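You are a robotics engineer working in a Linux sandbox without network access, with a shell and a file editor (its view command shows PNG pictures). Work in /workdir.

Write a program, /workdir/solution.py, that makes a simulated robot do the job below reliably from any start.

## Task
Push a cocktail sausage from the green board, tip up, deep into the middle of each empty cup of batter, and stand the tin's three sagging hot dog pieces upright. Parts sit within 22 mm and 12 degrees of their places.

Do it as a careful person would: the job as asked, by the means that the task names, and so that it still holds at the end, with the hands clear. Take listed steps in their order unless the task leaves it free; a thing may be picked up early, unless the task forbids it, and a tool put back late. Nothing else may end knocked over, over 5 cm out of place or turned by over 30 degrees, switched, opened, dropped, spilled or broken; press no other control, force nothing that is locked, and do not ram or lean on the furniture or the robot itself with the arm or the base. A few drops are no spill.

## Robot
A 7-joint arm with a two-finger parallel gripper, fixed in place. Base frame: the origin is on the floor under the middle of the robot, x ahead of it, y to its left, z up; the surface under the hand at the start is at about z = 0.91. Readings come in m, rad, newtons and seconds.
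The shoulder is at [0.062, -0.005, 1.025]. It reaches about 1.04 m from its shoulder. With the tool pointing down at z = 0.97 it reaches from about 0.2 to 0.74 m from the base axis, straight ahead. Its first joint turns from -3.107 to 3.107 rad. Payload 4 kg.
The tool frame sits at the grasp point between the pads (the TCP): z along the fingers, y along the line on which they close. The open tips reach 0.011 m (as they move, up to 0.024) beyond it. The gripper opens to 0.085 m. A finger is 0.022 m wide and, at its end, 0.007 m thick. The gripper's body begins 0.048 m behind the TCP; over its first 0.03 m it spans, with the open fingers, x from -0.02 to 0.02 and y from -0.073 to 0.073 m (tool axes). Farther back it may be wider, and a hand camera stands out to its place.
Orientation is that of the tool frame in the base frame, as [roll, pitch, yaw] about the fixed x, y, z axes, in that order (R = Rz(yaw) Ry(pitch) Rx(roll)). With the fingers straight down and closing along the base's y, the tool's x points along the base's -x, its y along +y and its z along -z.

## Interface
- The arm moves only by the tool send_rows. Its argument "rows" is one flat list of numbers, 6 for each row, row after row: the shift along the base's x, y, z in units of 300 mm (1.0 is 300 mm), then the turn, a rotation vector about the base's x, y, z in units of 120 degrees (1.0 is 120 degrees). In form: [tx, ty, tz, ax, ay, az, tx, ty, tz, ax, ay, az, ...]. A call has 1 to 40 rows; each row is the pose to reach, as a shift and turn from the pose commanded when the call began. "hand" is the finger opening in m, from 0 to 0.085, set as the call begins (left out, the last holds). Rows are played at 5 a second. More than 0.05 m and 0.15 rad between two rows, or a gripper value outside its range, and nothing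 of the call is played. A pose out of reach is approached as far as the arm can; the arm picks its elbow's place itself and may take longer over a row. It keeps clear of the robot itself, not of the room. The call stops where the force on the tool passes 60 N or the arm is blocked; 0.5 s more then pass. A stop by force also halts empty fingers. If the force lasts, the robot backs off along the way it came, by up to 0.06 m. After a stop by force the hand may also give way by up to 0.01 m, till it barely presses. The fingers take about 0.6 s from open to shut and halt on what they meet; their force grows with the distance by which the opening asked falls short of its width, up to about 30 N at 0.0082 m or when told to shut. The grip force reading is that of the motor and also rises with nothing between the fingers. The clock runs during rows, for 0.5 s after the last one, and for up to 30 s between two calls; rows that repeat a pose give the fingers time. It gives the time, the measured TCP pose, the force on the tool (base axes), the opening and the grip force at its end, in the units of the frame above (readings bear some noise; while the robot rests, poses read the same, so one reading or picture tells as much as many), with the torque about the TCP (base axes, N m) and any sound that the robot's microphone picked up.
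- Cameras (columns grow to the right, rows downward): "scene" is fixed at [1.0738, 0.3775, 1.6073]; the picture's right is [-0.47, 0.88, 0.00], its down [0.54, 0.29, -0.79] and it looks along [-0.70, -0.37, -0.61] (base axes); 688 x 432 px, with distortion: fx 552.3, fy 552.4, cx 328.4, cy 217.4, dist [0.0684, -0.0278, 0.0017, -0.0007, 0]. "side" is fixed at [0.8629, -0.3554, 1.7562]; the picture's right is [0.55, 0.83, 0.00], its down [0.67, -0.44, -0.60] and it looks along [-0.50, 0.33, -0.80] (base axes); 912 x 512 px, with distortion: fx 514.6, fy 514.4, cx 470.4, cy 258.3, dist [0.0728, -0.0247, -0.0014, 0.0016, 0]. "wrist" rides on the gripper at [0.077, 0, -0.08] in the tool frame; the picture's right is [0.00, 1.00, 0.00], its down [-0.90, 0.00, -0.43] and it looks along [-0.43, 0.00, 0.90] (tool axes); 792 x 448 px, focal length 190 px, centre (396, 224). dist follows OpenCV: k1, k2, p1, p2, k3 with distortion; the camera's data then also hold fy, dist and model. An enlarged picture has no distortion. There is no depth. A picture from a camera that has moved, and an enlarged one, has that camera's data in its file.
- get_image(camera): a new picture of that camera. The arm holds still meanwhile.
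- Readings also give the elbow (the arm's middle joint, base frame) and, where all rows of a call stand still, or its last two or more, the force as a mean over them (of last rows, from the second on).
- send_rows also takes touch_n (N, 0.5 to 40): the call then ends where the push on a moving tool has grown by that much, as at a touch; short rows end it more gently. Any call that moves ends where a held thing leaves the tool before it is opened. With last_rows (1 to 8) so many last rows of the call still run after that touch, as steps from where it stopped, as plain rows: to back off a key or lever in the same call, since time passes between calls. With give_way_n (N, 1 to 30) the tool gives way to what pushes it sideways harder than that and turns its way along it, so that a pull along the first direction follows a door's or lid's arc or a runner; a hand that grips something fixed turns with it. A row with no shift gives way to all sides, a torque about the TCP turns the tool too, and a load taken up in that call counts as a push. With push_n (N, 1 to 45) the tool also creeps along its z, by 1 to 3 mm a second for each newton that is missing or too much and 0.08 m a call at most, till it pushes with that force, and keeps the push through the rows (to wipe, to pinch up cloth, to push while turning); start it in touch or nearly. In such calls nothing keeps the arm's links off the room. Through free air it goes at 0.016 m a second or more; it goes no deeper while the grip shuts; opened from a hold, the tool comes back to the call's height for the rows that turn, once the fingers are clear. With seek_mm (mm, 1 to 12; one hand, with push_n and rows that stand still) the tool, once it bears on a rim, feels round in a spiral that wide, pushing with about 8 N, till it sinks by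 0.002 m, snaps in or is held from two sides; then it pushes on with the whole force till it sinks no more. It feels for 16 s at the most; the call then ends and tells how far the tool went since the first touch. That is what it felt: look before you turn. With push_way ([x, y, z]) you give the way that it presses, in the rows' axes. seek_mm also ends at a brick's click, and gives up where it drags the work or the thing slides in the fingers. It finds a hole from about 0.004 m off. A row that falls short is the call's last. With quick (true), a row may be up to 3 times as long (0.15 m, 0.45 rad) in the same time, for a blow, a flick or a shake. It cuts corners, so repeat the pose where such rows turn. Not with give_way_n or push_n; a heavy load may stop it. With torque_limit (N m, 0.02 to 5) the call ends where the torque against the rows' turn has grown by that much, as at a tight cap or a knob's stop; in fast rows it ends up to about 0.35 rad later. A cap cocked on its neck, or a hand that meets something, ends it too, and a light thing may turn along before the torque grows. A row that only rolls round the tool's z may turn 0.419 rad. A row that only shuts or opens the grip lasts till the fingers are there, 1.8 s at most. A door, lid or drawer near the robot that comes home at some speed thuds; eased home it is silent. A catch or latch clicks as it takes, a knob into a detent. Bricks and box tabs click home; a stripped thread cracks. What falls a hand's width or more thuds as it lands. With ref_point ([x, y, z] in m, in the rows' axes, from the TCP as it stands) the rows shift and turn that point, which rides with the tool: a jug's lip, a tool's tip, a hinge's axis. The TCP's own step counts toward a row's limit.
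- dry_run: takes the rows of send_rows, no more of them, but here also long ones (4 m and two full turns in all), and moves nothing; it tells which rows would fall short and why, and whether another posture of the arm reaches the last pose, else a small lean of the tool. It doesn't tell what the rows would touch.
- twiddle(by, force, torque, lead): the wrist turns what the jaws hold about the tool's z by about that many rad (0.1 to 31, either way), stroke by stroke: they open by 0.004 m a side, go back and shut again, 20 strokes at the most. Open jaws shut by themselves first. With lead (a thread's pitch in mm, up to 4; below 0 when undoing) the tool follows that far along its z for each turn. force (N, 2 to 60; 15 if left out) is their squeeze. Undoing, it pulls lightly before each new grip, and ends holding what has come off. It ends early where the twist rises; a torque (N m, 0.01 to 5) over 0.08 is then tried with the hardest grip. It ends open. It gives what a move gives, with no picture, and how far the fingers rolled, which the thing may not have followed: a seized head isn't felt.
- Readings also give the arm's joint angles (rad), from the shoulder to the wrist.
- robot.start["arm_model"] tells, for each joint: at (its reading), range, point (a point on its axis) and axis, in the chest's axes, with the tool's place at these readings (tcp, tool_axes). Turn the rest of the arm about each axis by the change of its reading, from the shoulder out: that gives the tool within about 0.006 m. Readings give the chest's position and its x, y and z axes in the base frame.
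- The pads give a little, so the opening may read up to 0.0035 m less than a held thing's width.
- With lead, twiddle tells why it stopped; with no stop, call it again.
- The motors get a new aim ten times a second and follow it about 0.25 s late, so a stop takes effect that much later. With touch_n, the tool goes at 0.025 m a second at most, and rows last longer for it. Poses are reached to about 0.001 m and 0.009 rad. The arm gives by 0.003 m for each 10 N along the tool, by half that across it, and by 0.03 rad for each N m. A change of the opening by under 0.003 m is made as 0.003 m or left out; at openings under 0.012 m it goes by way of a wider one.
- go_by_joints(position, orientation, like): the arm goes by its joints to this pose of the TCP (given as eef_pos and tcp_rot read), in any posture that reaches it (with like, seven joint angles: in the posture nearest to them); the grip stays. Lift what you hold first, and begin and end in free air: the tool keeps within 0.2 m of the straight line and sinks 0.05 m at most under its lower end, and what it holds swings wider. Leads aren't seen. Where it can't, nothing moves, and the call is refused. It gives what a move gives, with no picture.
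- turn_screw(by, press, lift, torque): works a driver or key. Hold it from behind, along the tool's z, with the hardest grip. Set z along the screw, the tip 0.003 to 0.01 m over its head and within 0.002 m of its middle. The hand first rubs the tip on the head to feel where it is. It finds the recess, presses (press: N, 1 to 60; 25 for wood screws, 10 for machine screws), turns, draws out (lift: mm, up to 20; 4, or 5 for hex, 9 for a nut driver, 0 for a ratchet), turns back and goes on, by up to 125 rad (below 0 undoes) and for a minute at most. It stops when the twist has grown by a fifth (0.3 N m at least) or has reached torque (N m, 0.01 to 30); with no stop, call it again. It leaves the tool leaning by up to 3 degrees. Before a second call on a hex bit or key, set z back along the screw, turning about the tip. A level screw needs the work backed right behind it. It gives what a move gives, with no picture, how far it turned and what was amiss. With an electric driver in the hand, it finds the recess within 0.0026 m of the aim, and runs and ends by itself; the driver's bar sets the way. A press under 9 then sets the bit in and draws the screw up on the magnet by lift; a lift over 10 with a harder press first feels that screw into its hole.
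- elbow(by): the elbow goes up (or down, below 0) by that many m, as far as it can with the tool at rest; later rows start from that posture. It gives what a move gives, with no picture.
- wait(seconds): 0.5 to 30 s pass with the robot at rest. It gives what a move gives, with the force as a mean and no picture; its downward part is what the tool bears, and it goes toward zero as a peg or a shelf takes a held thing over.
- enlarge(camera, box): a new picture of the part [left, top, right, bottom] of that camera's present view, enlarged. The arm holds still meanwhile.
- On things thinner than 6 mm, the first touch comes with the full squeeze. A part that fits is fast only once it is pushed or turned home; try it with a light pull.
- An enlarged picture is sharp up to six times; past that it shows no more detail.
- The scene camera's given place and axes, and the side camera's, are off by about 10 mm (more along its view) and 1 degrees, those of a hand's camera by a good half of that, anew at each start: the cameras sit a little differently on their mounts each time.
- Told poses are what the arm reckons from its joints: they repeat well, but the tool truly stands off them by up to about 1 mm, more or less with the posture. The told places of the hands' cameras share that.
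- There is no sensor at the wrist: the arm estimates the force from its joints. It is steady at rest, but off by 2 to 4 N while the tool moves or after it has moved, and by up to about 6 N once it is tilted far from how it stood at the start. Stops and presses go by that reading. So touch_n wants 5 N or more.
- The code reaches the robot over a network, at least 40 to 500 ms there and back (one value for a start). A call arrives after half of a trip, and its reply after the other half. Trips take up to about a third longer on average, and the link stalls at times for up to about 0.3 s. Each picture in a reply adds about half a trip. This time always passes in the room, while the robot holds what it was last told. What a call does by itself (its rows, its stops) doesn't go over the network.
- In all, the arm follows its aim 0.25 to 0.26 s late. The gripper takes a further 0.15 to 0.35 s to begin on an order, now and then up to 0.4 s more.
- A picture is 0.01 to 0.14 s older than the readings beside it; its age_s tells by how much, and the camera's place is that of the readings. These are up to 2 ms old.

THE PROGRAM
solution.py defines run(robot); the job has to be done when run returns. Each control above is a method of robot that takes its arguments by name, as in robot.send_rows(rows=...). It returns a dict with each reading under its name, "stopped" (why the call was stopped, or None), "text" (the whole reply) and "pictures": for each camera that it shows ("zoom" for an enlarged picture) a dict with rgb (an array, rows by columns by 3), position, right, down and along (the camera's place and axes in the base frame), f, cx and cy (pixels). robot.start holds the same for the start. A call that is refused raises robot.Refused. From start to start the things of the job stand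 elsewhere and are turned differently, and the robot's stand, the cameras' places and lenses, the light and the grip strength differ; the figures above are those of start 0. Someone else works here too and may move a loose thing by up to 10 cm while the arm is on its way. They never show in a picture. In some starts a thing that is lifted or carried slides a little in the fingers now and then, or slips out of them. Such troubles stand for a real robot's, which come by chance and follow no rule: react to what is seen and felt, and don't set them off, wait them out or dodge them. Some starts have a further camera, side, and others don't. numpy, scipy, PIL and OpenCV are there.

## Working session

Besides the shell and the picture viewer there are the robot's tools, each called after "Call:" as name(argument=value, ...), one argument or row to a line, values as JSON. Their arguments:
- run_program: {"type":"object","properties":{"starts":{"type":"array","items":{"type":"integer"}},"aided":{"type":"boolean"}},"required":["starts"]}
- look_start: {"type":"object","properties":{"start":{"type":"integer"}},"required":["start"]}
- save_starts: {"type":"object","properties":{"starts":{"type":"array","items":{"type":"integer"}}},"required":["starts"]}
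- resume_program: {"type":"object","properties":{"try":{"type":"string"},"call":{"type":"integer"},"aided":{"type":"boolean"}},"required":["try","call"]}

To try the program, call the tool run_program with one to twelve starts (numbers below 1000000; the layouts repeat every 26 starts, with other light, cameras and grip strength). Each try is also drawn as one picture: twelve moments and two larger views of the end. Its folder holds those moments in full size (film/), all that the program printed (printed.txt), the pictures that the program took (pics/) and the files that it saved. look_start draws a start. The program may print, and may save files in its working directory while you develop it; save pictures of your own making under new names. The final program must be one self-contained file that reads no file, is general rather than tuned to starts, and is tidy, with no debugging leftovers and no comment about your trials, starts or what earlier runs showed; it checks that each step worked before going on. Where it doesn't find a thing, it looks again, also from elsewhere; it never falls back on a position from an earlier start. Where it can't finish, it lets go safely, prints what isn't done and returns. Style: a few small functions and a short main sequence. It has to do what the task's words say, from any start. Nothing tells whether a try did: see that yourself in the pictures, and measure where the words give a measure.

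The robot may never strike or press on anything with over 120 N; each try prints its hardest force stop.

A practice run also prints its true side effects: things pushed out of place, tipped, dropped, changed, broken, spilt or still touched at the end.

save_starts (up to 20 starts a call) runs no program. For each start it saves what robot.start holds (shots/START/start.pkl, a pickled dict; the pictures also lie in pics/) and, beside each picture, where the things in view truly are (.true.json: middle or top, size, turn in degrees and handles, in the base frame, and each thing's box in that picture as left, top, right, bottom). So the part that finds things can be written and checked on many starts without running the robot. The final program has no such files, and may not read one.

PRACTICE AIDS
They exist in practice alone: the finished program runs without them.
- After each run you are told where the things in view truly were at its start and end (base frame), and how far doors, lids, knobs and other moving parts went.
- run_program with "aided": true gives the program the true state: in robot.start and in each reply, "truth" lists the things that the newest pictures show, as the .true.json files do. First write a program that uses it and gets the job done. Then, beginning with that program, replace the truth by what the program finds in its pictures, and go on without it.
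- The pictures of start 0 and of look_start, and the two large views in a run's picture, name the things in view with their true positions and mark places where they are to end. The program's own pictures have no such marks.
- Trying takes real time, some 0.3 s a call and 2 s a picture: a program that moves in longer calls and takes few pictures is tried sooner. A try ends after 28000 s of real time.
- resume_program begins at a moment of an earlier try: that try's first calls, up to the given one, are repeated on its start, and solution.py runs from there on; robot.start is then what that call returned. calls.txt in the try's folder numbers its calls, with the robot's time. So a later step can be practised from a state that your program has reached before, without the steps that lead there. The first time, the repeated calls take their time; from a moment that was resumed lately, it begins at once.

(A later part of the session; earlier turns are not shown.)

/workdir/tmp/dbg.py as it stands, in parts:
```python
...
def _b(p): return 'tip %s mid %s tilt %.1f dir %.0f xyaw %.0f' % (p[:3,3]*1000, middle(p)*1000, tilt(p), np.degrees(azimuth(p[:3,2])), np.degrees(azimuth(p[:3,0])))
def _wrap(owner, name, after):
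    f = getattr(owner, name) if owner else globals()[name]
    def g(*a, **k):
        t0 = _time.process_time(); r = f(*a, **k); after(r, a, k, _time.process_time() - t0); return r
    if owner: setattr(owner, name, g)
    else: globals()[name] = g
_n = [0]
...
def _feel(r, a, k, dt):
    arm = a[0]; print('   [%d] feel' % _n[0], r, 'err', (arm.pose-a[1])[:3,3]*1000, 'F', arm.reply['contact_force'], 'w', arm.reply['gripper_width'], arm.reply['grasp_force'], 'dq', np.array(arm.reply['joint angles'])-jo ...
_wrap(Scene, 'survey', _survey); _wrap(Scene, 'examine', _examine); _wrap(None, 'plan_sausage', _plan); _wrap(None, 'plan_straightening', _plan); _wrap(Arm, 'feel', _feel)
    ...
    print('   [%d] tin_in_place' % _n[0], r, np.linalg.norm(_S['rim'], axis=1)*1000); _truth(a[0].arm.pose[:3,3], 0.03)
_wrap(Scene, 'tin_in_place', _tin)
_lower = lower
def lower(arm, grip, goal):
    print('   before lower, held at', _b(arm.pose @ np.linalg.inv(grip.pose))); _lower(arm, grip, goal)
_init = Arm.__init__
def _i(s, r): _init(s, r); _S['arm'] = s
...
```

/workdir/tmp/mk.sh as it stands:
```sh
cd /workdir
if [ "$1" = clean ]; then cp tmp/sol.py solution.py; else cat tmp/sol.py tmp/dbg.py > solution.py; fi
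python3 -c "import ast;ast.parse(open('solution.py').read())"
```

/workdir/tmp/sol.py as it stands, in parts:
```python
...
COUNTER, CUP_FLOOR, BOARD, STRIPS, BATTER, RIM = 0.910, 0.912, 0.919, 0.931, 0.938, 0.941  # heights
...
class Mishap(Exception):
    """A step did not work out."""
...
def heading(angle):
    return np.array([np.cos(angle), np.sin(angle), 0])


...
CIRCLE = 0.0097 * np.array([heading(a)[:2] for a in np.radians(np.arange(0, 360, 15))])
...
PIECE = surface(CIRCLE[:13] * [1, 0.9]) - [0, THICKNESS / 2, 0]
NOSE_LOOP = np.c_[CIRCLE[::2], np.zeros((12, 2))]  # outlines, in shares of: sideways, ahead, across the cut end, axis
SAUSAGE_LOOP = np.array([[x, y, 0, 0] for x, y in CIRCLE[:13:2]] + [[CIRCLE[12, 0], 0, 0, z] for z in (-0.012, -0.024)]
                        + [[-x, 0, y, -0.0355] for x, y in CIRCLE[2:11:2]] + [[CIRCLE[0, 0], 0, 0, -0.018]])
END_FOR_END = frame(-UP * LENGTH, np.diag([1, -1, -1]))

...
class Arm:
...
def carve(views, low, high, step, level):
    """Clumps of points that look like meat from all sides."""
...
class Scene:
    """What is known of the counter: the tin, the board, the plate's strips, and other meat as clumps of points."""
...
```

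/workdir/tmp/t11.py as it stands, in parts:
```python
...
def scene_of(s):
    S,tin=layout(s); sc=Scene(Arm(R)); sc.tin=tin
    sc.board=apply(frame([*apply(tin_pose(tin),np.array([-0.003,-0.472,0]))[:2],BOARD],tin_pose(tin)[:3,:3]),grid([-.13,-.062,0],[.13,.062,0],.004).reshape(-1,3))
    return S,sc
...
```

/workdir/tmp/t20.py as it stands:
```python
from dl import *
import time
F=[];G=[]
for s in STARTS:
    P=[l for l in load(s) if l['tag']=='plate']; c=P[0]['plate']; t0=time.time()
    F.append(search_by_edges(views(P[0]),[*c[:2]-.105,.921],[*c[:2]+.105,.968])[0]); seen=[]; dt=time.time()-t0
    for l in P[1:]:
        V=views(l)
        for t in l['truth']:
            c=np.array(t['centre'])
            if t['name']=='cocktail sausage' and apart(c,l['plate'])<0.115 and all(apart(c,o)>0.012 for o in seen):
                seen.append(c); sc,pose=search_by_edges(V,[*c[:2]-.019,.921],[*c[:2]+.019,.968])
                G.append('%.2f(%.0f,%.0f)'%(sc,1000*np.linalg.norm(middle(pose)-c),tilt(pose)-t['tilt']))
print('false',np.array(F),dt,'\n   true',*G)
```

```bash
cd /workdir; sed -n 420,900p tmp/sol.py
```

```text
        redness = view.sample(view.redness, points)
        red, deep_red, seen = red + (redness > level), deep_red + (redness > 0.35), seen + np.isfinite(redness)
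    labels, count = ndimage.label((red >= 2) & (red >= 0.8 * seen))
    sizes = np.bincount(labels.ravel()) * step**3
    cores = np.unique(labels[(deep_red >= 2) & (deep_red >= 0.6 * seen)])
    return [points[labels == k].astype(float) for k in cores if k and sizes[k] > 6e-7]


def fit_body(views, body, floor):
    """Moves a body till its outline lies on that of the meat; returns the misfit (mm) and the body."""
    def nudged(x):
        return frame(body.pose[:3, 3] + x[:3] / 1000, turn(x[3:6] / 20) @ body.pose[:3, :3])

    def misfit(x):
        pose = nudged(x)
        return np.concatenate([view.off_meat(apply(pose, outline), slack)
                               for view, outline, slack in zip(views, outlines, x[6:].reshape(-1, 2))])

    x = np.zeros(6 + 2 * len(views))
    for scale in (3, 1.5, 0.7, 0.4):
        outlines = [view.outline(body, floor) for view in views]
        prior = np.r_[np.full(6, 0.02), np.full(2 * len(views), scale)]
        for _ in range(4):
            error = misfit(x)
            slopes = np.array([(misfit(x + dx) - error) / 0.1 for dx in 0.1 * np.eye(len(x))])
            weighted = slopes / (1 + (error / scale) ** 2)
            x -= np.linalg.solve(weighted @ slopes.T + np.diag(prior + 0.3), weighted @ error + prior * x)
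        body, x[:6] = Body(nudged(x), body.shape), 0
    return np.minimum(abs(np.r_[misfit(x), 2]), 2).mean(), body


def guesses(clump, shape):
    """Poses from which to start fitting a body to a clump."""
    centre = clump.mean(0)
    axis = np.linalg.svd(clump - centre, full_matrices=False)[2][0]
    axis *= np.copysign(1, axis[2])
    axes = [axis, UP] + ([-axis] if shape is SAUSAGE and axis[2] < 0.7 else [])
    spins = [0] if shape is SAUSAGE else np.radians([0, 90, 180, 270])
    return [pointing(centre + way * ((clump - centre) @ way).max(), way) @ frame(0, turn(UP * spin))
            for way, spin in product(axes, spins)]


def distinct(fits):
    """The well-fitting bodies without those that overlap a better one; tip down has to fit clearly better."""
    bodies = []
    for error, body in sorted(fits, key=lambda fit: fit[0] * (1.5 if tilt(fit[1].pose) > 130 else 1)):
        neck = apply(body.pose, -UP * 0.01)
        spines = [apply(other.pose, np.outer(np.linspace(0, -LENGTH, 12), UP)) for other in bodies]
        above_ground = apply(body.pose, body.shape)[:, 2].min() > COUNTER - 0.005
        if error < 0.9 and above_ground and all(np.linalg.norm(spine - neck, axis=1).min() > 0.008 for spine in spines):
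            bodies.append(body)
    return bodies


def edge_match(views, loop, noses, axes):
    """How well the pictures' edges run along the outlines of sausages with these nose centres and axes."""
    total = 0
    for view in views:
        sight = unit(noses - view.eye)
        side = unit(np.cross(axes, sight))
        face = np.cross(side, axes) * np.sign(np.sum(sight * axes, -1, keepdims=True))
        points = noses[..., None, :] + loop @ np.stack([side, np.cross(sight, side), face, axes], -2)
        pixels = view.project(points) @ [1, 1j]
        along = np.roll(pixels, 1, -1) - np.roll(pixels, -1, -1)
        edges = view.sample(view.edges.real, points) + 1j * view.sample(view.edges.imag, points)
        total -= np.nan_to_num(edges * np.conj(along / abs(along)) ** 2).real.mean(-1)
    return total / len(views)


def search_by_edges(views, low, high):
    """The best match for a sausage among meat of its own colour: its score and its pose."""
    points, random = grid(low, high, 0.0025), np.random.default_rng(0)
    red = sum(view.sample(view.redness, points) > 0.19 for view in views) >= len(views) - 1
    roundness = red * edge_match(views, NOSE_LOOP, points, np.broadcast_to(UP, points.shape))
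    peaks = roundness == ndimage.maximum_filter(roundness, 3)
    noses = np.repeat(points[peaks][np.argsort(-roundness[peaks])[:40]], 400, axis=0)
    axes = unit(random.normal(size=noses.shape))
    for spread in 0.75 ** np.arange(9):
        sunk = np.minimum(noses, noses - 0.028 * axes)[:, 2] < COUNTER + 0.008
        scores = edge_match(views, SAUSAGE_LOOP, noses, axes) - sunk
        best = np.repeat(np.argsort(-scores)[:60], 40)
        noses = noses[best] + 0.001 * spread * random.normal(size=(len(best), 3))
        axes = unit(axes[best] + 0.08 * spread * random.normal(size=noses.shape))
    return scores.max(), pointing(noses[0] + 0.0105 * axes[0], axes[0])


class Scene:
    """What is known of the counter: the tin, the board, the plate's strips, and other meat as clumps of points."""

    def __init__(self, arm):
        self.arm, self.white, self.mount = arm, 0, np.zeros(6)
        self.tin, self.board, self.strips, self.piece_cups, self.meat = None, None, None, None, []
        self.finished = {}  # for each cup that was seen to be in order, the bodies in it

    @property
    def cups(self):
        return apply(tin_pose(self.tin), CUPS)

    def view(self, picture):
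        return View(picture, self.white, self.mount)

    def on_tin(self, points):
        return (abs(apply(np.linalg.inv(tin_pose(self.tin)), points)[..., :2]) < TIN_HALF_SIZE).all(-1)

    def meat_in(self, cup):
        return sum(np.sum(apart(clump, self.cups[cup]) < 0.025) for clump in self.meat if clump[:, 2].min() < 0.95) > 20

    def open_cups(self):
        """The cups that still need a sausage, those farthest from the board first."""
        cups = set(range(len(CUPS))) - {*self.piece_cups, *self.finished}
        return sorted(cups, key=lambda cup: -apart(self.cups[cup], self.board.mean(0)))

    def loose(self):
        """The middles of the sausage-sized clumps that are not in their place: on the tin first, then the tallest."""
        taken = self.cups[[*self.piece_cups, *self.finished]]
        clumps = [clump[apart(clump[:, None], taken).min(1, initial=1) > 0.04] for clump in self.meat]
        clumps = [clump for clump in clumps if 50 < len(clump) < 900 and clump[:, 2].min() < RIM + 0.005]
        clumps.sort(key=lambda clump: (not self.on_tin(clump.mean(0)), -np.percentile(clump[:, 2], 80)))
        return [clump.mean(0) for clump in clumps]

    def forget(self, spot, radius):
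        self.meat = [clump for clump in self.meat if apart(clump.mean(0), spot) > radius]

    def finish(self, cup, bodies):
        self.meat += [apply(body.pose, body.shape) for body in bodies]
        self.finished[cup] = bodies

    def survey(self, shift=0.0):
        """Looks over the whole counter."""
        pictures = []
        for bearing, (radius, lean) in zip(shift + np.linspace(-0.5, 1.25, 8), [(0.41, -0.1), (0.6, 0.3)] * 4):
            axes = tool_axes(bearing, lean * np.cross(heading(bearing), UP))
            self.arm.fly(frame(SHOULDER + radius * heading(bearing) + 0.255 * UP - axes @ CAMERA, axes))
            pictures.append(self.arm.picture())
        self.white = counter_colour([View(picture, 0, self.mount) for picture in pictures])
        low, high, step = (-0.3, -0.6), (1.0, 0.95), 0.004
        plane = grid([*low, 0], [*high, 0], step)[:, :, 0]
        self.measure_tin(search_tin([self.view(picture) for picture in pictures], plane + UP * BATTER, step))
        views = [self.view(picture) for picture in pictures]
        self.board = find_board(views, plane + UP * BOARD)
        clumps = carve(views, [*low, COUNTER + step], [*high, 0.98], step, 0.25)
        *self.meat, pile = sorted(clumps, key=lambda clump: np.sum(clump[:, 2] < STRIPS))
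        self.strips = pile[pile[:, 2] < STRIPS]
        if self.piece_cups is None:
            self.piece_cups = [cup for cup in range(len(CUPS)) if self.meat_in(cup)]

    def measure_tin(self, rough):
        """Looks at the tin more closely, and checks that the finished cups are still as they were."""
        before = rough if self.tin is None else self.tin
        rough[2] = before[2] + wrap(2 * (rough[2] - before[2])) / 2
        views = [self.view(self.arm.look(tin_pose(rough)[:3, 3], 0.16, side, yaw, spread))
                 for side, yaw, spread in ((1.5, 1.5, 0.04), (0, 0, 0.1), (np.pi, 0, 0.1), (-1.5, -1.5, 0.04))]
        self.tin, self.mount = fit_tin(views, rough, self.mount)
        shift = tin_pose(self.tin) @ np.linalg.inv(tin_pose(before))
        for cup, bodies in list(self.finished.items()):
            self.finished[cup] = [Body(shift @ body.pose, body.shape) for body in bodies]
            if not all(view.shows(body, 3) for view in views for body in self.finished[cup]):
                del self.finished[cup]

    def tin_in_place(self):
        view = self.view(self.arm.picture())
        errors = np.linalg.norm(rim_errors(view, self.cups, sight_rims(view, self.cups)), axis=1)
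        return np.sum(errors < 0.004) > len(errors) / 2

    def examine(self, spot, shape, expected=()):
        """Looks at a spot from several sides; returns the bodies there, the nearest first."""
        sides = THREE_SIDES if shape is SAUSAGE else ALL_SIDES
        views = [self.view(self.arm.look(spot, 0.05, side)) for side in sides]
        floor = BATTER if self.on_tin(spot) else COUNTER
        clumps = carve(views, [*spot[:2] - 0.05, floor + 0.004], [*spot[:2] + 0.05, 0.99], 0.0015, 0.19)
        starts = [pose for clump in clumps for pose in guesses(clump, shape)] + list(expected)
        fits = [fit_body(views, Body(pose, shape), floor) for pose in starts]
        if shape is SAUSAGE:
            fits += [fit_body(views, Body(body.pose @ END_FOR_END, shape), floor) for _, body in fits]
        bodies = distinct(fits)
        return sorted(map(self.settled, bodies), key=lambda body: apart(middle(body.pose), spot))

    def search_plate(self):
        """A sausage that has fallen among the strips, if there is one."""
        centre = self.strips.mean(0)
        views = [self.view(self.arm.look(centre, 0.1, side)) for side in ALL_SIDES]
        score, pose = search_by_edges(views, [*centre[:2] - 0.105, 0.921], [*centre[:2] + 0.105, 0.968])
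        if score > 0.58:
            self.forget(middle(pose), 0.02)
            return Body(pose, SAUSAGE)

    def settled(self, body):
        """The body squared with the board or the counter, if it seems to stand or lie on one."""
        centre, axis = middle(body.pose), body.pose[:3, 2]
        if self.on_tin(centre):
            return body
        if tilt(body.pose) < 20:
            return Body(frame(apply(body.pose, -UP * 0.012) + UP * 0.012), body.shape)
        for height in (COUNTER + WIDTH / 2, BOARD + WIDTH / 2):
            if abs(tilt(body.pose) - 90) < 6 and abs(centre[2] - height) < 0.004:
                return Body(pointing([*body.pose[:2, 3], height], heading(azimuth(axis))), body.shape)
        return Body(pointing(body.pose[:3, 3], axis), body.shape)


# Planning

def grip_pose(depth, pitch, spin=0.0, aside=0.0, ahead=0.0):
    """The tool's pose in a body's frame, with the fingertips this deep below the body's tip."""
    axes = turn(UP * spin) @ turn([0, pitch, 0]) @ np.diag([1.0, -1, -1])
    return frame(-UP * depth, axes) @ frame([aside, 0, ahead - FINGERTIP])


def sausage_grips():
    for pitch, (depth, extra) in product(np.radians(np.arange(-170, 181, 10)), [(0.02, 0), (0.015, 2), (0.03, 2)]):
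        ahead = (0.0075 - 0.011 * abs(np.cos(pitch))) / abs(np.sin(pitch)) if abs(np.sin(pitch)) > 0.72 else 0
        pose = grip_pose(depth if abs(pitch) < 2 else LENGTH - depth, pitch, ahead=ahead)
        yield Grip(pose, WIDTH, 0.016, 2 * pitch**2 + extra)


def piece_grips():
    for quarter, pitch, aside, depth in product(range(4), np.radians(np.arange(-30, 31, 7.5)),
                                                (-0.007, -0.004, 0, 0.004, 0.007), (0.014, 0.018)):
        by_edges = quarter % 2
        cost = 0.3 * by_edges + pitch**2 + (aside / 0.012) ** 2 + 80 * (0.018 - depth)
        yield Grip(grip_pose(depth, pitch, quarter * np.pi / 2, aside), WIDTH if by_edges else THICKNESS, 0.01, cost)


def hand_boxes(opening):
    """The hand's parts as least x, greatest x, half-width and foremost z; each extends backward."""
    return np.array([[-0.011, 0.011, opening / 2 + 0.007, FINGERTIP], [-0.009, 0.009, opening / 2 + 0.014, 0.018],
                     [-0.02, 0.02, opening / 2 + 0.03, -0.01], [-0.02, 0.02, 0.073, -0.048],
                     [-0.06, 0.04, 0.04, -0.066], [0, 0.1, 0.018, -0.07], [-0.048, 0.078, 0.048, -0.125]])


class Site:
    """Body poses to choose from, each with a cost of its own, and what the hand must keep off there."""

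    def __init__(self, scene, options, bodies=()):
        self.arm, self.options = scene.arm, list(options)
        top = apply(tin_pose(scene.tin), grid([*-TIN_HALF_SIZE, 0], [*TIN_HALF_SIZE, 0], 0.003).reshape(-1, 3))
        top = top[apart(top[:, None], scene.cups).min(1) > CUP_RADIUS - 0.002]
        meat = np.concatenate([np.zeros((0, 3)), *scene.meat, *(apply(body.pose, body.shape) for body in bodies)])
        centre = np.mean([pose[:3, 3] for pose, _ in self.options], axis=0)
        *self.obstacles, self.strips = [points[apart(points, centre) < 0.22]
                                        for points in (np.r_[top, scene.board], meat, scene.strips)]

    def cost(self, pose, opening):
        """How poor a place this is for the hand; infinite if it is out of reach or would touch something."""
        def distances(points):
            x, y, z = apply(np.linalg.inv(pose), points).T
            outside = [np.maximum(x0 - x, x - x1), abs(y) - half, z - front]
            return np.sqrt(sum(np.maximum(part, 0) ** 2 for part in outside).min(0))

        if not all(map(self.arm.reaches, (pose, pose @ frame(-UP * 0.05), frame(UP * 0.07) @ pose))):
            return np.inf
        x0, x1, half, front = hand_boxes(opening).T[..., None]
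        drops = np.minimum(x0 * pose[2, 0], x1 * pose[2, 0]) - half * abs(pose[2, 1]) + front * pose[2, 2]
        gaps = [pose[2, 3] + drops.min() - COUNTER, *(distances(points).min(initial=1) for points in self.obstacles)]
        if min(gaps) < 0.001:
            return np.inf
        strain = 0.05 * joints(pose)[6] ** 2 + (1 + pose[2, 2]) + cramp(frame(UP * 0.07) @ pose)
        return strain + sum(3 * np.exp(-gap / 0.004) for gap in gaps) + 0.1 * np.sum(distances(self.strips) < 0.001)

    def best(self, grip, play):
        """The least cost of using a grip here, and the body pose that has it."""
        costs = [extra + self.cost(pose @ grip.pose, grip.width + play) for pose, extra in self.options]
        return min(costs), self.options[int(np.argmin(costs))][0]


def plan(grips, origin, destination):
    """The best way to take a body from one site to another; its cost is infinite if there is none."""
    best = Plan(np.inf, None, None, None)
    for grip in sorted(grips, key=lambda grip: grip.cost):
        if grip.cost < best.cost:
            taking, start = origin.best(grip, grip.play)
            if grip.cost + taking < best.cost:
                leaving, goal = destination.best(grip, grip.play / 2)
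                best = min(best, Plan(grip.cost + taking + leaving, grip, start, goal), key=lambda way: way.cost)
    return best


def spun(pose, count=24):
    """A round body's poses about its own axis, at no cost."""
    return [(pose @ frame(0, turn(UP * angle)), 0) for angle in np.arange(count) * 2 * np.pi / count]


def cup_site(scene, cup):
    """Upright on a cup's floor; the camera is best kept over the tin, away from what stands around it."""
    poses = spun(frame([*scene.cups[cup][:2], CUP_FLOOR + LENGTH + 0.001]))
    return Site(scene, [(pose, 20 * max(0, apart(apply(pose, CAMERA), scene.tin) - 0.17)) for pose, _ in poses])


def board_spots(scene):
    centre = scene.board.mean(0)
    along = np.linalg.svd(scene.board - centre, full_matrices=False)[2][0]
    return [centre + offset * along for offset in (0, -0.07, 0.07)]


def standing_site(scene):
    return Site(scene, [option for spot in board_spots(scene) for option in spun(frame(spot + UP * LENGTH))])


def lying_site(scene):
    """Lying on the board, at the cost of being stood up from there."""
    standing, options = standing_site(scene), []
    for spot, way in product(board_spots(scene), COMPASS):
        poses = spun(pointing(spot + UP * WIDTH / 2 + way * LENGTH / 2, way), 2)
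        onward = plan(sausage_grips(), Site(scene, poses), standing).cost
        options += [(pose, onward) for pose, _ in poses]
    return Site(scene, options)


def plan_sausage(scene, body, others, cup):
    """A way into the cup; failing that, a way to stand the sausage on the board, or to lay it there."""
    spine = apply(body.pose, np.outer(np.linspace(-0.005, -LENGTH, 9), UP))
    scene.strips = scene.strips[apart(scene.strips[:, None], spine).min(1) > 0.014]
    origin = Site(scene, spun(body.pose), others)
    sites = [partial(cup_site, cup=cup), standing_site, lying_site]
    for site in sites if tilt(body.pose) < 45 else sites[1:]:
        way = plan(sausage_grips(), origin, site(scene))
        if way.grip:
            return way
    raise Mishap("no grip fits a sausage")


def upright_goals(pose, cup):
    """A leaning body's pose after turning upright about its part in the batter, with small shifts."""
    length = np.clip((pose[2, 3] - 0.928) / pose[2, 2], 0.025, 0.045)
    pivot = apply(pose, -UP * length)
    axes = turn(swing(pose[:3, 2], UP)) @ pose[:3, :3]
    shifts = [np.zeros(3), *0.003 * COMPASS, *0.006 * COMPASS]
    return [(frame(pivot + shift + UP * (length - 0.005), axes),
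             100 * np.linalg.norm(shift) + 300 * max(0, apart(pivot + shift, cup) - 0.016)) for shift in shifts]


def plan_straightening(scene, body, others, cup):
    way = plan(piece_grips(), Site(scene, [(body.pose, 0)], others), Site(scene, upright_goals(body.pose, cup), others))
    if not way.grip:
        raise Mishap("no grip fits a sagging piece")
    return way


# Handling

def take(scene, body, way):
    """Closes the fingers on a body, after a last look that it is still there; returns the grip that it got."""
    arm, grip, pose = scene.arm, way.grip, way.start @ way.grip.pose
    near = pose @ frame(-UP * 0.05)
    arm.move(frame(UP * max(0.01, 1.04 - near[2, 3])) @ near, hand=grip.width + grip.play)
    arm.move(near)
    if not scene.view(arm.picture(body.pose[:3, 3], 0.03)).shows(body):
        raise Mishap("it is no longer where it was seen")
    if arm.feel(pose) > 0.005:
        arm.missed.append(pose)
        raise Mishap("the fingers met something")
    arm.set_hand(grip.width - 0.005)
    if not arm.holds(grip.width):
        raise Mishap("the grip missed")
    return grip._replace(pose=np.linalg.inv(way.start) @ arm.aim)


def let_go(arm, opening):
    arm.set_hand(opening)
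    arm.move(arm.aim @ frame(-UP * 0.05), step=0.01)


def carry(arm, grip, goal):
    """Carries the held sausage low over the counter till it hangs above its goal."""
    def raised(body_pose):
        height = CARRY_HEIGHT - LENGTH * (1 - body_pose[2, 2]) / 2
        return frame(UP * (height - body_pose[2, 3])) @ body_pose @ grip.pose

    tip = np.linalg.inv(grip.pose)
    arm.move(raised(arm.aim @ tip), step=0.02)
    arm.move(raised(goal), step=0.03, pivot=tip[:3, 3])
    if not arm.holds(grip.width):
        raise Mishap("the sausage slipped out")


def shift_sausage(scene, body, others, cup):
    """Pushes a sausage into a cup, or sets it on the board if it has to be turned; returns its new pose."""
    arm, way = scene.arm, plan_sausage(scene, body, others, cup)
    grip = take(scene, body, way)
    carry(arm, grip, way.goal)
    if scene.on_tin(middle(way.goal)) and not scene.tin_in_place():
        raise Mishap("the tin has been moved")
    arm.move(frame(UP * 0.04) @ way.goal @ grip.pose, step=0.015)
    arm.feel(way.goal @ grip.pose, step=0.003)
    let_go(arm, grip.width + 0.75 * grip.play)
    return way.goal


def plant(scene, spot):
    """Handles the sausage at a spot till it is seen to stand deep in the middle of a cup."""
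    expected = []
    for _ in range(6):
        bodies = scene.examine(spot, SAUSAGE, expected)
        scene.forget(spot, 0.02)
        if not bodies or apart(middle(bodies[0].pose), spot) > 0.03:
            return
        body, cup = bodies[0], scene.open_cups()[0]
        if scene.on_tin(middle(body.pose)):
            cup = min(scene.open_cups(), key=lambda cup: apart(scene.cups[cup], middle(body.pose)))
        if (tilt(body.pose) < 8 and body.pose[2, 3] < CUP_FLOOR + LENGTH + 0.006
                and apart(middle(body.pose), scene.cups[cup]) < 0.008):
            return scene.finish(cup, [body])
        expected = [shift_sausage(scene, body, bodies[1:], cup)]
        spot = middle(expected[0])
    raise Mishap("a sausage won't stand in its cup")


def fill_cups(scene):
    while scene.open_cups() and scene.loose():
        plant(scene, scene.loose()[0])
    if scene.open_cups() and (body := scene.search_plate()):
        plant(scene, middle(shift_sausage(scene, body, [], scene.open_cups()[0])))


def straighten(scene, body, way):
    """Turns a piece upright in the batter and pushes it to the cup's floor; returns its new pose."""
    arm, grip, goal = scene.arm, take(scene, body, way), way.goal
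    arm.feel(goal @ grip.pose, pivot=apply(np.linalg.inv(grip.pose), -UP * 0.035))
    arm.feel(frame(UP * (CUP_FLOOR + LENGTH + 0.002 - goal[2, 3])) @ goal @ grip.pose, step=0.0015, tries=1)
    arm.play([frame(UP * 0.001) @ arm.pose])
    end = arm.pose @ np.linalg.inv(grip.pose)
    let_go(arm, grip.width + grip.play / 2)
    return end


def stand_pieces(scene, cup):
    """Handles the two pieces in a cup till both are seen to stand upright."""
    centre, expected = scene.cups[cup], []
    for _ in range(5):
        bodies = [body for body in scene.examine(centre, PIECE, expected)
                  if apart(apply(body.pose, -UP * 0.04), centre) < CUP_RADIUS]
        if len(bodies) < 2:
            raise Mishap("the pieces in a cup can't be made out")
        scene.forget(centre, 0.042)
        worst, *others = sorted(bodies, key=lambda body: -tilt(body.pose))
        if tilt(worst.pose) < 12:
            return scene.finish(cup, bodies)
        straightened = straighten(scene, worst, plan_straightening(scene, worst, others, centre))
        expected = [straightened] + [body.pose for body in others]
    raise Mishap("a piece won't stay upright")


def free_hand(scene):
    """Lets go after a mishap; a sausage that hangs in the air is first set down, on the board if possible."""
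    arm = scene.arm
    if arm.holds(WIDTH):
        if arm.aim[2, 3] > 1:
            meat = np.concatenate([scene.cups, *scene.meat])
            spot = max(board_spots(scene), key=lambda spot: apart(meat, spot).min())
            with suppress(Mishap):
                arm.fly(frame([*spot[:2], 1.09], arm.aim[:3, :3]))
        arm.feel(frame([*arm.aim[:2, 3], BOARD], arm.aim[:3, :3]), tries=1)
    if arm.aim[2, 3] < 1.02:
        let_go(arm, min(0.085, arm.reply["gripper_width"] + 0.008))


def report(scene):
    for cup in sorted(set(range(len(CUPS))) - set(scene.finished)):
        job = "its pieces stood upright" if cup in (scene.piece_cups or ()) else "an upright sausage"
        print(f"Not done: cup {cup + 1} was not seen with {job}.")


def run(robot):
    scene, most, idle = Scene(Arm(robot)), 0, 0
    while idle < 5:
        try:
            free_hand(scene)
            scene.survey(shift=(0, 0.12, -0.12)[idle % 3])
            if len(scene.finished) == len(CUPS):
                break
            fill_cups(scene)
            if not scene.open_cups() or idle > 2:
                for cup in np.roll([cup for cup in scene.piece_cups if cup not in scene.finished], -idle):
                    stand_pieces(scene, int(cup))
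        except (Mishap, robot.Refused) as mishap:
            print("Looking again:", mishap)
        idle = 0 if len(scene.finished) > most else idle + 1
        most = max(most, len(scene.finished))
    with suppress(Mishap, robot.Refused):
        free_hand(scene)
        scene.arm.rise(LOOK_HEIGHT)
    report(scene)
```

```bash
cd /workdir; cat tmp/t18.py; cat tmp/dl.py; cat tmp/drop.py; nproc; ls runs | tail -30
```

```text
from dl import *
from rep import draw
import time
EPS=float(sys.argv[1]) if len(sys.argv)>1 else 0.01
SIG=float(sys.argv[2]) if len(sys.argv)>2 else 1.0
def edges(v):
    if not hasattr(v,'E'):
        dy,dx=np.gradient(cv2.GaussianBlur(v.colour,(0,0),SIG),axis=(0,1))
        e=((dx+1j*dy)**2).mean(2)/((dx**2+dy**2).mean(2)+EPS**2)
        v.E=np.dstack([e.real,e.imag]).astype(np.float32)
    return v.E
def unit(v): return v/np.linalg.norm(v,axis=-1,keepdims=True)
NS=int(sys.argv[3]) if len(sys.argv)>3 else 2; ARC=np.linspace(0,np.pi,9)[:,None]; R=0.0097
def match(views,noses,axes,length=0.0355):
    total=0
    for v in views:
        sight=unit(noses-v.eye); u=unit(np.cross(axes,sight)); w=np.cross(sight,u); m=np.cross(u,axes); m*=-np.sign((m*w).sum(1,keepdims=True)) 
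        u,w,m,a,n=(x[:,None] for x in (u,w,m,axes,noses))
        t=np.linspace(0,length,NS+2)[1:-1,None]
        if length: P=np.concatenate([n+R*(np.cos(ARC)*u+np.sin(ARC)*w),n-R*u-t*a,n-length*a+R*(-np.cos(ARC[1:-1])*u+np.sin(ARC[1:-1])*m),n+R*u-t[::-1]*a],1)
        else: P=np.concatenate([n+s*R*(np.cos(ARC[1:])*u+np.sin(ARC[1:])*w) for s in (1,-1)],1)
        px=v.project(P).astype(np.float32); T=(np.roll(px,1,1)-np.roll(px,-1,1))@[1,1j]
        E=np.concatenate([cv2.remap(edges(v),p,None,cv2.INTER_LINEAR) for p in np.array_split(px,len(px)//30000+1)])@[1,1j]
        total=total-(E*np.conj(T/abs(T))**2).real.mean(1)
    return total/len(views)
def search(views,spot,span=0.1):
    G=grid([*spot[:2]-span,0.921],[*spot[:2]+span,0.968],0.002)
    red=sum(v.sample(v.redness,G)>0.19 for v in views)>=len(views)-1
    red=ndimage.binary_erosion(red,iterations=2,border_value=1)
    S=np.zeros(red.shape); S[red]=match(views,G[red],np.tile(UP,(red.sum(),1)),0)
    peaks=(S==ndimage.maximum_filter(S,3))&red; o=np.argsort(-S[peaks])[:40]; C=G[peaks][o]
    rng=np.random.default_rng(0); D=unit(rng.normal(size=(400,3)))
    N=np.repeat(C,len(D),0); A=np.tile(D,(len(C),1))
    for k in range(8):
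        sc=match(views,N,A)-(np.minimum(N[:,2]-R,N[:,2]-0.0355*A[:,2]-R*np.hypot(A[:,0],A[:,1]))<COUNTER)
        o=np.argsort(-sc)[:60]; best=(sc[o[0]],N[o[0]],A[o[0]])
        N=np.repeat(N[o],40,0); A=np.repeat(A[o],40,0); N=N+rng.normal(size=N.shape)*0.001*0.75**k; A=unit(A+rng.normal(size=A.shape)*0.08*0.75**k)
    return best,C,S[peaks].max()
if __name__=='__main__':
  ims=[]
  for s in STARTS:
    for k,l in enumerate([l for l in load(s) if l['tag']=='plate']):
        V=views(l); t0=time.time(); (sc,n,a),C,s1=search(V,l['plate']); pose=pointing(n+0.0105*a,a)
        T=[t for t in l['truth'] if t['name']=='cocktail sausage' and apart(np.array(t['centre']),l['plate'])<0.115]
        t=min(T,key=lambda t:np.linalg.norm(t['centre']-middle(pose))) if T else None
        print(s,k,len(T),'score %.2f s1 %.2f'%(sc,s1),'tilt %.0f'%tilt(pose),middle(pose)[2].round(3),t and (t['tilt'],1000*(middle(pose)-t['centre'])),'%.1fs'%(time.time()-t0),flush=True)
        ims.append(crop(V[0],middle(pose),0.05,draw(V[0],[Body(pose,SAUSAGE)])))
  sheet(ims,8,200)
import sys,pickle; sys.path.insert(0,'/workdir/tmp')
from sol import *
import sol
from PIL import Image
np.set_printoptions(precision=2,suppress=True,linewidth=190)
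STARTS=(0,3,4,7,8,13)
def load(s): return pickle.load(open(f'/workdir/runs/014_start{s}/log.pkl','rb'))
def views(l): return [View(p,l['white'],l['mount']) for p in l['pics']]
def sheet(ims,cols,w=300,name='m'):
    h=int(w*.8); o=[]
    for im in ims:
        k=min(w/im.shape[1],h/im.shape[0]); t=cv2.resize(im,None,fx=k,fy=k,interpolation=cv2.INTER_AREA); c=np.zeros((h,w,3),np.uint8); c[:t.shape[0],:t.shape[1]]=t[:h,:w]; o.append(c)
    o+=[np.zeros((h,w,3),np.uint8)]*(-len(o)%cols)
    Image.fromarray(np.vstack([np.hstack(o[i:i+cols]) for i in range(0,len(o),cols)])).save(f'/workdir/tmp/{name}.png')
def crop(v,p,r=0.045,im=None):
    im=v.picture['rgb'] if im is None else im
    c=v.project(p); n=int(r/v.pixel_size(p)); return cv2.getRectSubPix(im,(int(2.5*n),2*n),(float(c[0]),float(c[1])))
if __name__=='__main__':
    ims=[]
    for s in STARTS:
        for l in load(s):
            if l['tag']=='drop' and l['k']%2==int(sys.argv[1]): ims+=[crop(v,np.array(l['t']['centre']),0.04) for v in views(l)[0:4:2]]
    sheet(ims,6,260)

import pickle
def run(robot):
    arm=Arm(robot); scene=Scene(arm); rng=np.random.default_rng(int(abs(robot.start['eef_pos'][0])*1e5)); log=[]
    pics=[]; pic0=arm.picture
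    def pic(*a):
        p=pic0(*a); pics.append(p); return p
    arm.picture=pic
    def truth(): return [t for t in robot.get_image(camera='wrist')['truth'] if t['name']!='hot dog piece']
    def rec(tag,**k):
        log.append(dict(tag=tag,pics=[{k:v for k,v in p.items()} for p in pics],truth=truth(),tin=scene.tin,mount=scene.mount,white=scene.white,**k)); pics.clear(); pickle.dump(log,open('log.pkl','wb'))
    scene.survey(); rec('survey')
    plate=max(scene.meat,key=len).mean(0); plate[2]=0.93
    def plate_views():
        pics.clear()
        for side in (0,1.25,2.5,-2.5,-1.25): arm.look(plate,0.1,side)
        rec('plate',plate=plate)
    plate_views()
    for k in range(6):
        try:
            spot=scene.loose()[0]; b=scene.examine(spot,SAUSAGE); scene.forget(spot,0.02)
            cup=scene.open_cups()[0]; way=plan_sausage(scene,b[0],b[1:],cup); take(scene,b[0],way)
            if k%2==0: aim=plate+rng.uniform(-0.06,0.06,3)*[1,1,0]
            else: aim=apply(tin_pose(scene.tin),rng.uniform([-0.14,-0.13,0],[0.14,0.06,0]))
            goal=way.start.copy(); goal[:2,3]=aim[:2]
            here=frame(UP*(CARRY_HEIGHT-way.start[2,3]))@way.start@way.grip.pose; arm.move(here,step=0.02)
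            path=route(here,frame(UP*(CARRY_HEIGHT-goal[2,3]))@goal@way.grip.pose,0.03)
            arm.play(path[:-3]); arm.play(path[-3:]+[path[-1]]*3,hand=0.03)
            arm.rise(1.12); T=[t for t in truth() if t['name']=='cocktail sausage']
            old=[t['centre'] for l in log for t in l['truth']]
            T=[t for t in T if min(np.linalg.norm(np.subtract(t['centre'],o)) for o in old)>0.004] or T
            t=min(T,key=lambda t:apart(np.array(t['centre']),aim)); print(k,np.round(aim[:2],2),t['centre'],t['tilt'])
            pics.clear(); spot=np.array(t['centre'])+rng.uniform(-0.008,0.008,3)*[1,1,0]; spot[2]=0.94
            for side in (0,1.25,2.5,-2.5,-1.25): arm.look(spot,0.05,side)
            rec('drop',spot=spot,t=t,k=k)
            if k%2==0: plate_views()
            if k==1: pics.clear(); scene.survey(); rec('survey'); scene.meat=[c for c in scene.meat if not scene.on_tin(c.mean(0)) and apart(c.mean(0),plate)>0.12]
        except (Mishap,robot.Refused) as e: print('mishap',e); free_hand(scene)
    pics.clear(); scene.survey(); rec('survey')
2
010_start0
011_start10
011_start11
011_start12
011_start14
011_start16
011_start17
011_start19
011_start21
011_start24
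011_start3
011_start5
011_start7
012_start10
012_start11
012_start12
012_start14
012_start16
012_start21
012_start24
012_start5
013_start10
013_start11
013_start16
014_start0
014_start13
014_start3
014_start4
014_start7
014_start8
```

View /workdir/start0/pics/000_scene.png

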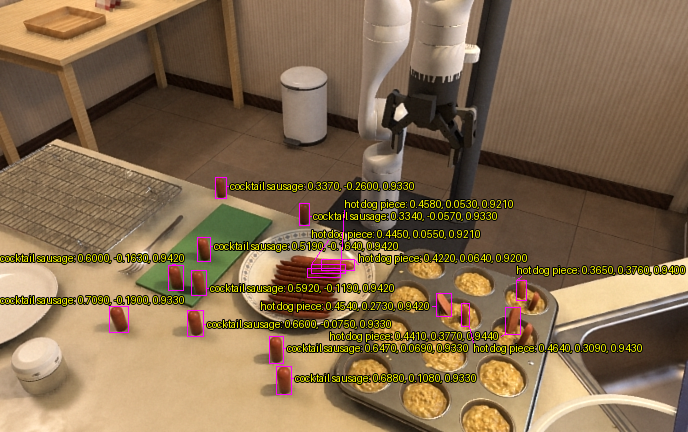

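```bash
cd /workdir; python3 - <<'E'
s=open('tmp/sol.py').read()
old=s[s.index('NOSE_LOOP = '):s.index('END_FOR_END = ')]
new='''# Outlines about a nose's centre, in metres: sideways, ahead in the picture, across the cut end, along the axis.
ARC = [0.0097 * heading(a)[:2] for a in np.linspace(0, np.pi, 9)]
NOSE_LOOP = np.c_[CIRCLE[::2], np.zeros((12, 2))]
SAUSAGE_LOOP = np.array([*([x, y, 0, 0] for x, y in ARC), [-0.0097, 0, 0, -0.012], [-0.0097, 0, 0, -0.024],
                         *([-x, 0, y, -0.0355] for x, y in ARC[1:-1]), [0.0097, 0, 0, -0.024], [0.0097, 0, 0, -0.012]])
'''
s=s.replace(old,new)
s=s.replace('''        clumps = carve(views, [*low, COUNTER + step], [*high, 0.98], step, 0.25)
''','''        clumps = carve(views, [*low, COUNTER + step], [*high, 0.98], step, 0.25)
        if not clumps:
            raise Mishap("no meat is to be seen")
''')
open('tmp/sol.py','w').write(s)
d=open('tmp/dbg.py').read()
a=d.index('_lower = lower'); b=d.index('_init = Arm')
d=d[:a]+d[b:]
d=d.replace("print('   [%d] feel' % _n[0], r,","print('   [%d] feel' % _n[0], '%.1f' % (r*1000),")
d=d.replace("_wrap(Scene, 'tin_in_place', _tin)","_wrap(Scene, 'tin_in_place', _tin)\n_wrap(None, 'search_by_edges', lambda r, a, k, dt: print('   [%d] edges %.2f' % (_n[0], r[0]), _b(r[1]), 'cpu %.0f' % dt))")
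open('tmp/dbg.py','w').write(d)
t=open('tmp/t11.py').read()
t=t.replace("sc=Scene(Arm(R)); sc.tin=tin","sc=Scene(Arm(R)); sc.tin=tin; sc.strips=np.zeros((0,3))")
open('tmp/t11.py','w').write(t)
E
cd tmp; (time python3 t20.py) 2>&1 | tail -8
```

```text
false [0.53 0.51 0.48 0.5  0.48 0.51] 2.0966551303863525 
   true 0.83(1,-1) 0.63(1,-4) 0.82(1,4) 0.77(2,-1) 0.70(3,-5) 0.70(2,-5) 0.79(3,-3) 0.89(1,2) 0.70(2,8) 0.72(1,-6) 0.64(2,3) 0.63(1,-0) 0.71(4,-5) 0.86(1,-4) 0.72(1,-3)

real	0m23.988s
user	0m22.483s
sys	0m2.049s
```

```bash
cd /workdir/tmp; (timeout 560 python3 t11.py $(seq 0 12) > o1.txt 2>&1 &  timeout 560 python3 t11.py $(seq 13 25) > o2.txt 2>&1; wait); cat o1.txt o2.txt
```

```text
0 spread 60 [0.04 0.03 0.06 0.06] | c5.2 p30 w20 m0.0 | c2.3 p22 w9 m0.0 | c4.8 p8 w9 m0.0 6s
1 spread 60 [0.04 0.08 0.01 0.04] | c5.2 p30 w20 m0.0 | c2.3 p22 w9 m0.0 | c4.9 p8 w9 m0.0 6s
2 spread 57 [0.04 0.05 0.03 0.04] | c5.3 p30 w20 m0.0 | c2.2 p22 w9 m0.0 | c4.9 p22 w9 m0.0 5s
3 spread 45 [0.04 0.03 0.05 0.04] | c5.3 p30 w20 m0.0 | c2.3 p22 w9 m0.0 | c4.9 p22 w9 m0.0 5s
4 spread 52 [0.08 0.03 0.07 0.07] | c5.3 p30 w20 m0.0 | c2.3 p22 w9 m0.0 | c4.8 p8 w9 m0.0 5s
5 spread 45 [0.04 0.01 0.04 0.05] c4.0 p50 w20>c0.9 p0 w20 | c5.2 p30 w20 m0.0 | c2.3 p22 w9 m0.0 | c5.0 p22 w9 m0.1 5s
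6 spread 52 [0.08 0.03 0.07 0.07] | c5.3 p30 w20 m0.0 | c2.3 p22 w9 m0.0 | c4.8 p8 w9 m0.0 5s
7 spread 45 [0.04 0.01 0.04 0.05] | c5.2 p30 w20 m0.0 | c2.3 p22 w9 m0.0 | c5.0 p22 w9 m0.1 5s
8 spread 60 [0.04 0.05 0.01 0.04] | c5.4 p0 w20 m0.0 | c2.3 p22 w9 m0.0 | c4.9 p30 w9 m0.0 5s
9 spread 52 [0.08 0.03 0.07 0.07] | c5.3 p30 w20 m0.0 | c2.3 p22 w9 m0.0 | c4.8 p8 w9 m0.0 5s
10 spread 57 [0.07 0.03 0.1  0.08] c2.6 p30 w20 c10.5 p70 w20>c4.2 p50 w20>c0.8 p0 w20 | c5.4 p8 w20 m0.0 | c2.8 p30 w9 m0.0 | c5.2 p8 w9 m0.0 8s
11 spread 43 [0.04 0.04 0.04 0.04] | c5.2 p30 w20 m0.0 | c2.3 p22 w9 m0.0 | c5.3 p22 w9 m0.4 5s
12 spread 52 [0.08 0.03 0.07 0.07] c13.7 p100 w20>c3.9 p40 w20>c0.9 p0 w20 | c5.3 p30 w20 m0.0 | c2.3 p22 w9 m0.0 | c4.8 p8 w9 m0.0 8s
13 spread 42 [0.11 0.02 0.07 0.07] | c5.2 p15 w20 m0.0 | c2.3 p22 w9 m0.0 | c5.4 p15 w9 m0.4 5s
14 spread 45 [0.04 0.01 0.04 0.05] c4.5 p50 w20>c0.9 p0 w20 | c5.2 p30 w20 m0.0 | c2.3 p22 w9 m0.0 | c5.0 p22 w9 m0.1 6s
15 spread 60 [0.04 0.08 0.01 0.04] | c5.2 p30 w20 m0.0 | c2.3 p22 w9 m0.0 | c4.9 p8 w9 m0.0 6s
16 spread 46 [0.04 0.05 0.01 0.04] c12.4 p90 w20>c3.9 p40 w20>c0.9 p0 w20 | c5.3 p30 w20 m0.0 | c2.2 p22 w9 m0.0 | c4.9 p30 w9 m0.0 8s
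17 spread 46 [0.08 0.01 0.1  0.1 ] c6.9 p60 w20>c0.9 p0 w20 | c5.3 p15 w20 m0.0 | c2.3 p22 w9 m0.0 | c4.9 p8 w9 m0.1 5s
18 spread 60 [0.04 0.08 0.01 0.04] | c5.2 p30 w20 m0.0 | c2.3 p22 w9 m0.0 | c4.9 p8 w9 m0.0 5s
19 spread 45 [0.04 0.03 0.05 0.04] c4.8 p60 w20>c0.9 p0 w20 | c5.3 p30 w20 m0.0 | c2.3 p22 w9 m0.0 | c4.9 p22 w9 m0.0 5s
20 spread 60 [0.04 0.08 0.01 0.04] | c5.2 p30 w20 m0.0 | c2.3 p22 w9 m0.0 | c4.9 p8 w9 m0.0 5s
21 spread 57 [0.04 0.05 0.03 0.04] c3.1 p30 w20 | c5.3 p30 w20 m0.0 | c2.2 p22 w9 m0.0 | c4.9 p22 w9 m0.0 5s
22 spread 45 [0.04 0.03 0.05 0.04] c12.4 p90 w20>c3.9 p40 w20>c0.9 p0 w20 | c5.3 p30 w20 m0.0 | c2.3 p22 w9 m0.0 | c4.9 p22 w9 m0.0 8s
23 spread 45 [0.04 0.03 0.05 0.04] c12.3 p90 w20>c3.9 p40 w20>c0.9 p0 w20 | c5.3 p30 w20 m0.0 | c2.3 p22 w9 m0.0 | c4.9 p22 w9 m0.0 8s
24 spread 60 [0.08 0.04 0.1  0.11] c2.5 p30 w20 | c5.2 p15 w20 m0.0 | c2.3 p15 w9 m0.0 | c4.8 p8 w9 m0.0 4s
25 spread 60 [0.04 0.03 0.06 0.06] | c5.2 p30 w20 m0.0 | c2.3 p22 w9 m0.0 | c4.8 p8 w9 m0.0 5s
```

```bash
cd /workdir; sh tmp/mk.sh
```

```text
(no output)
```

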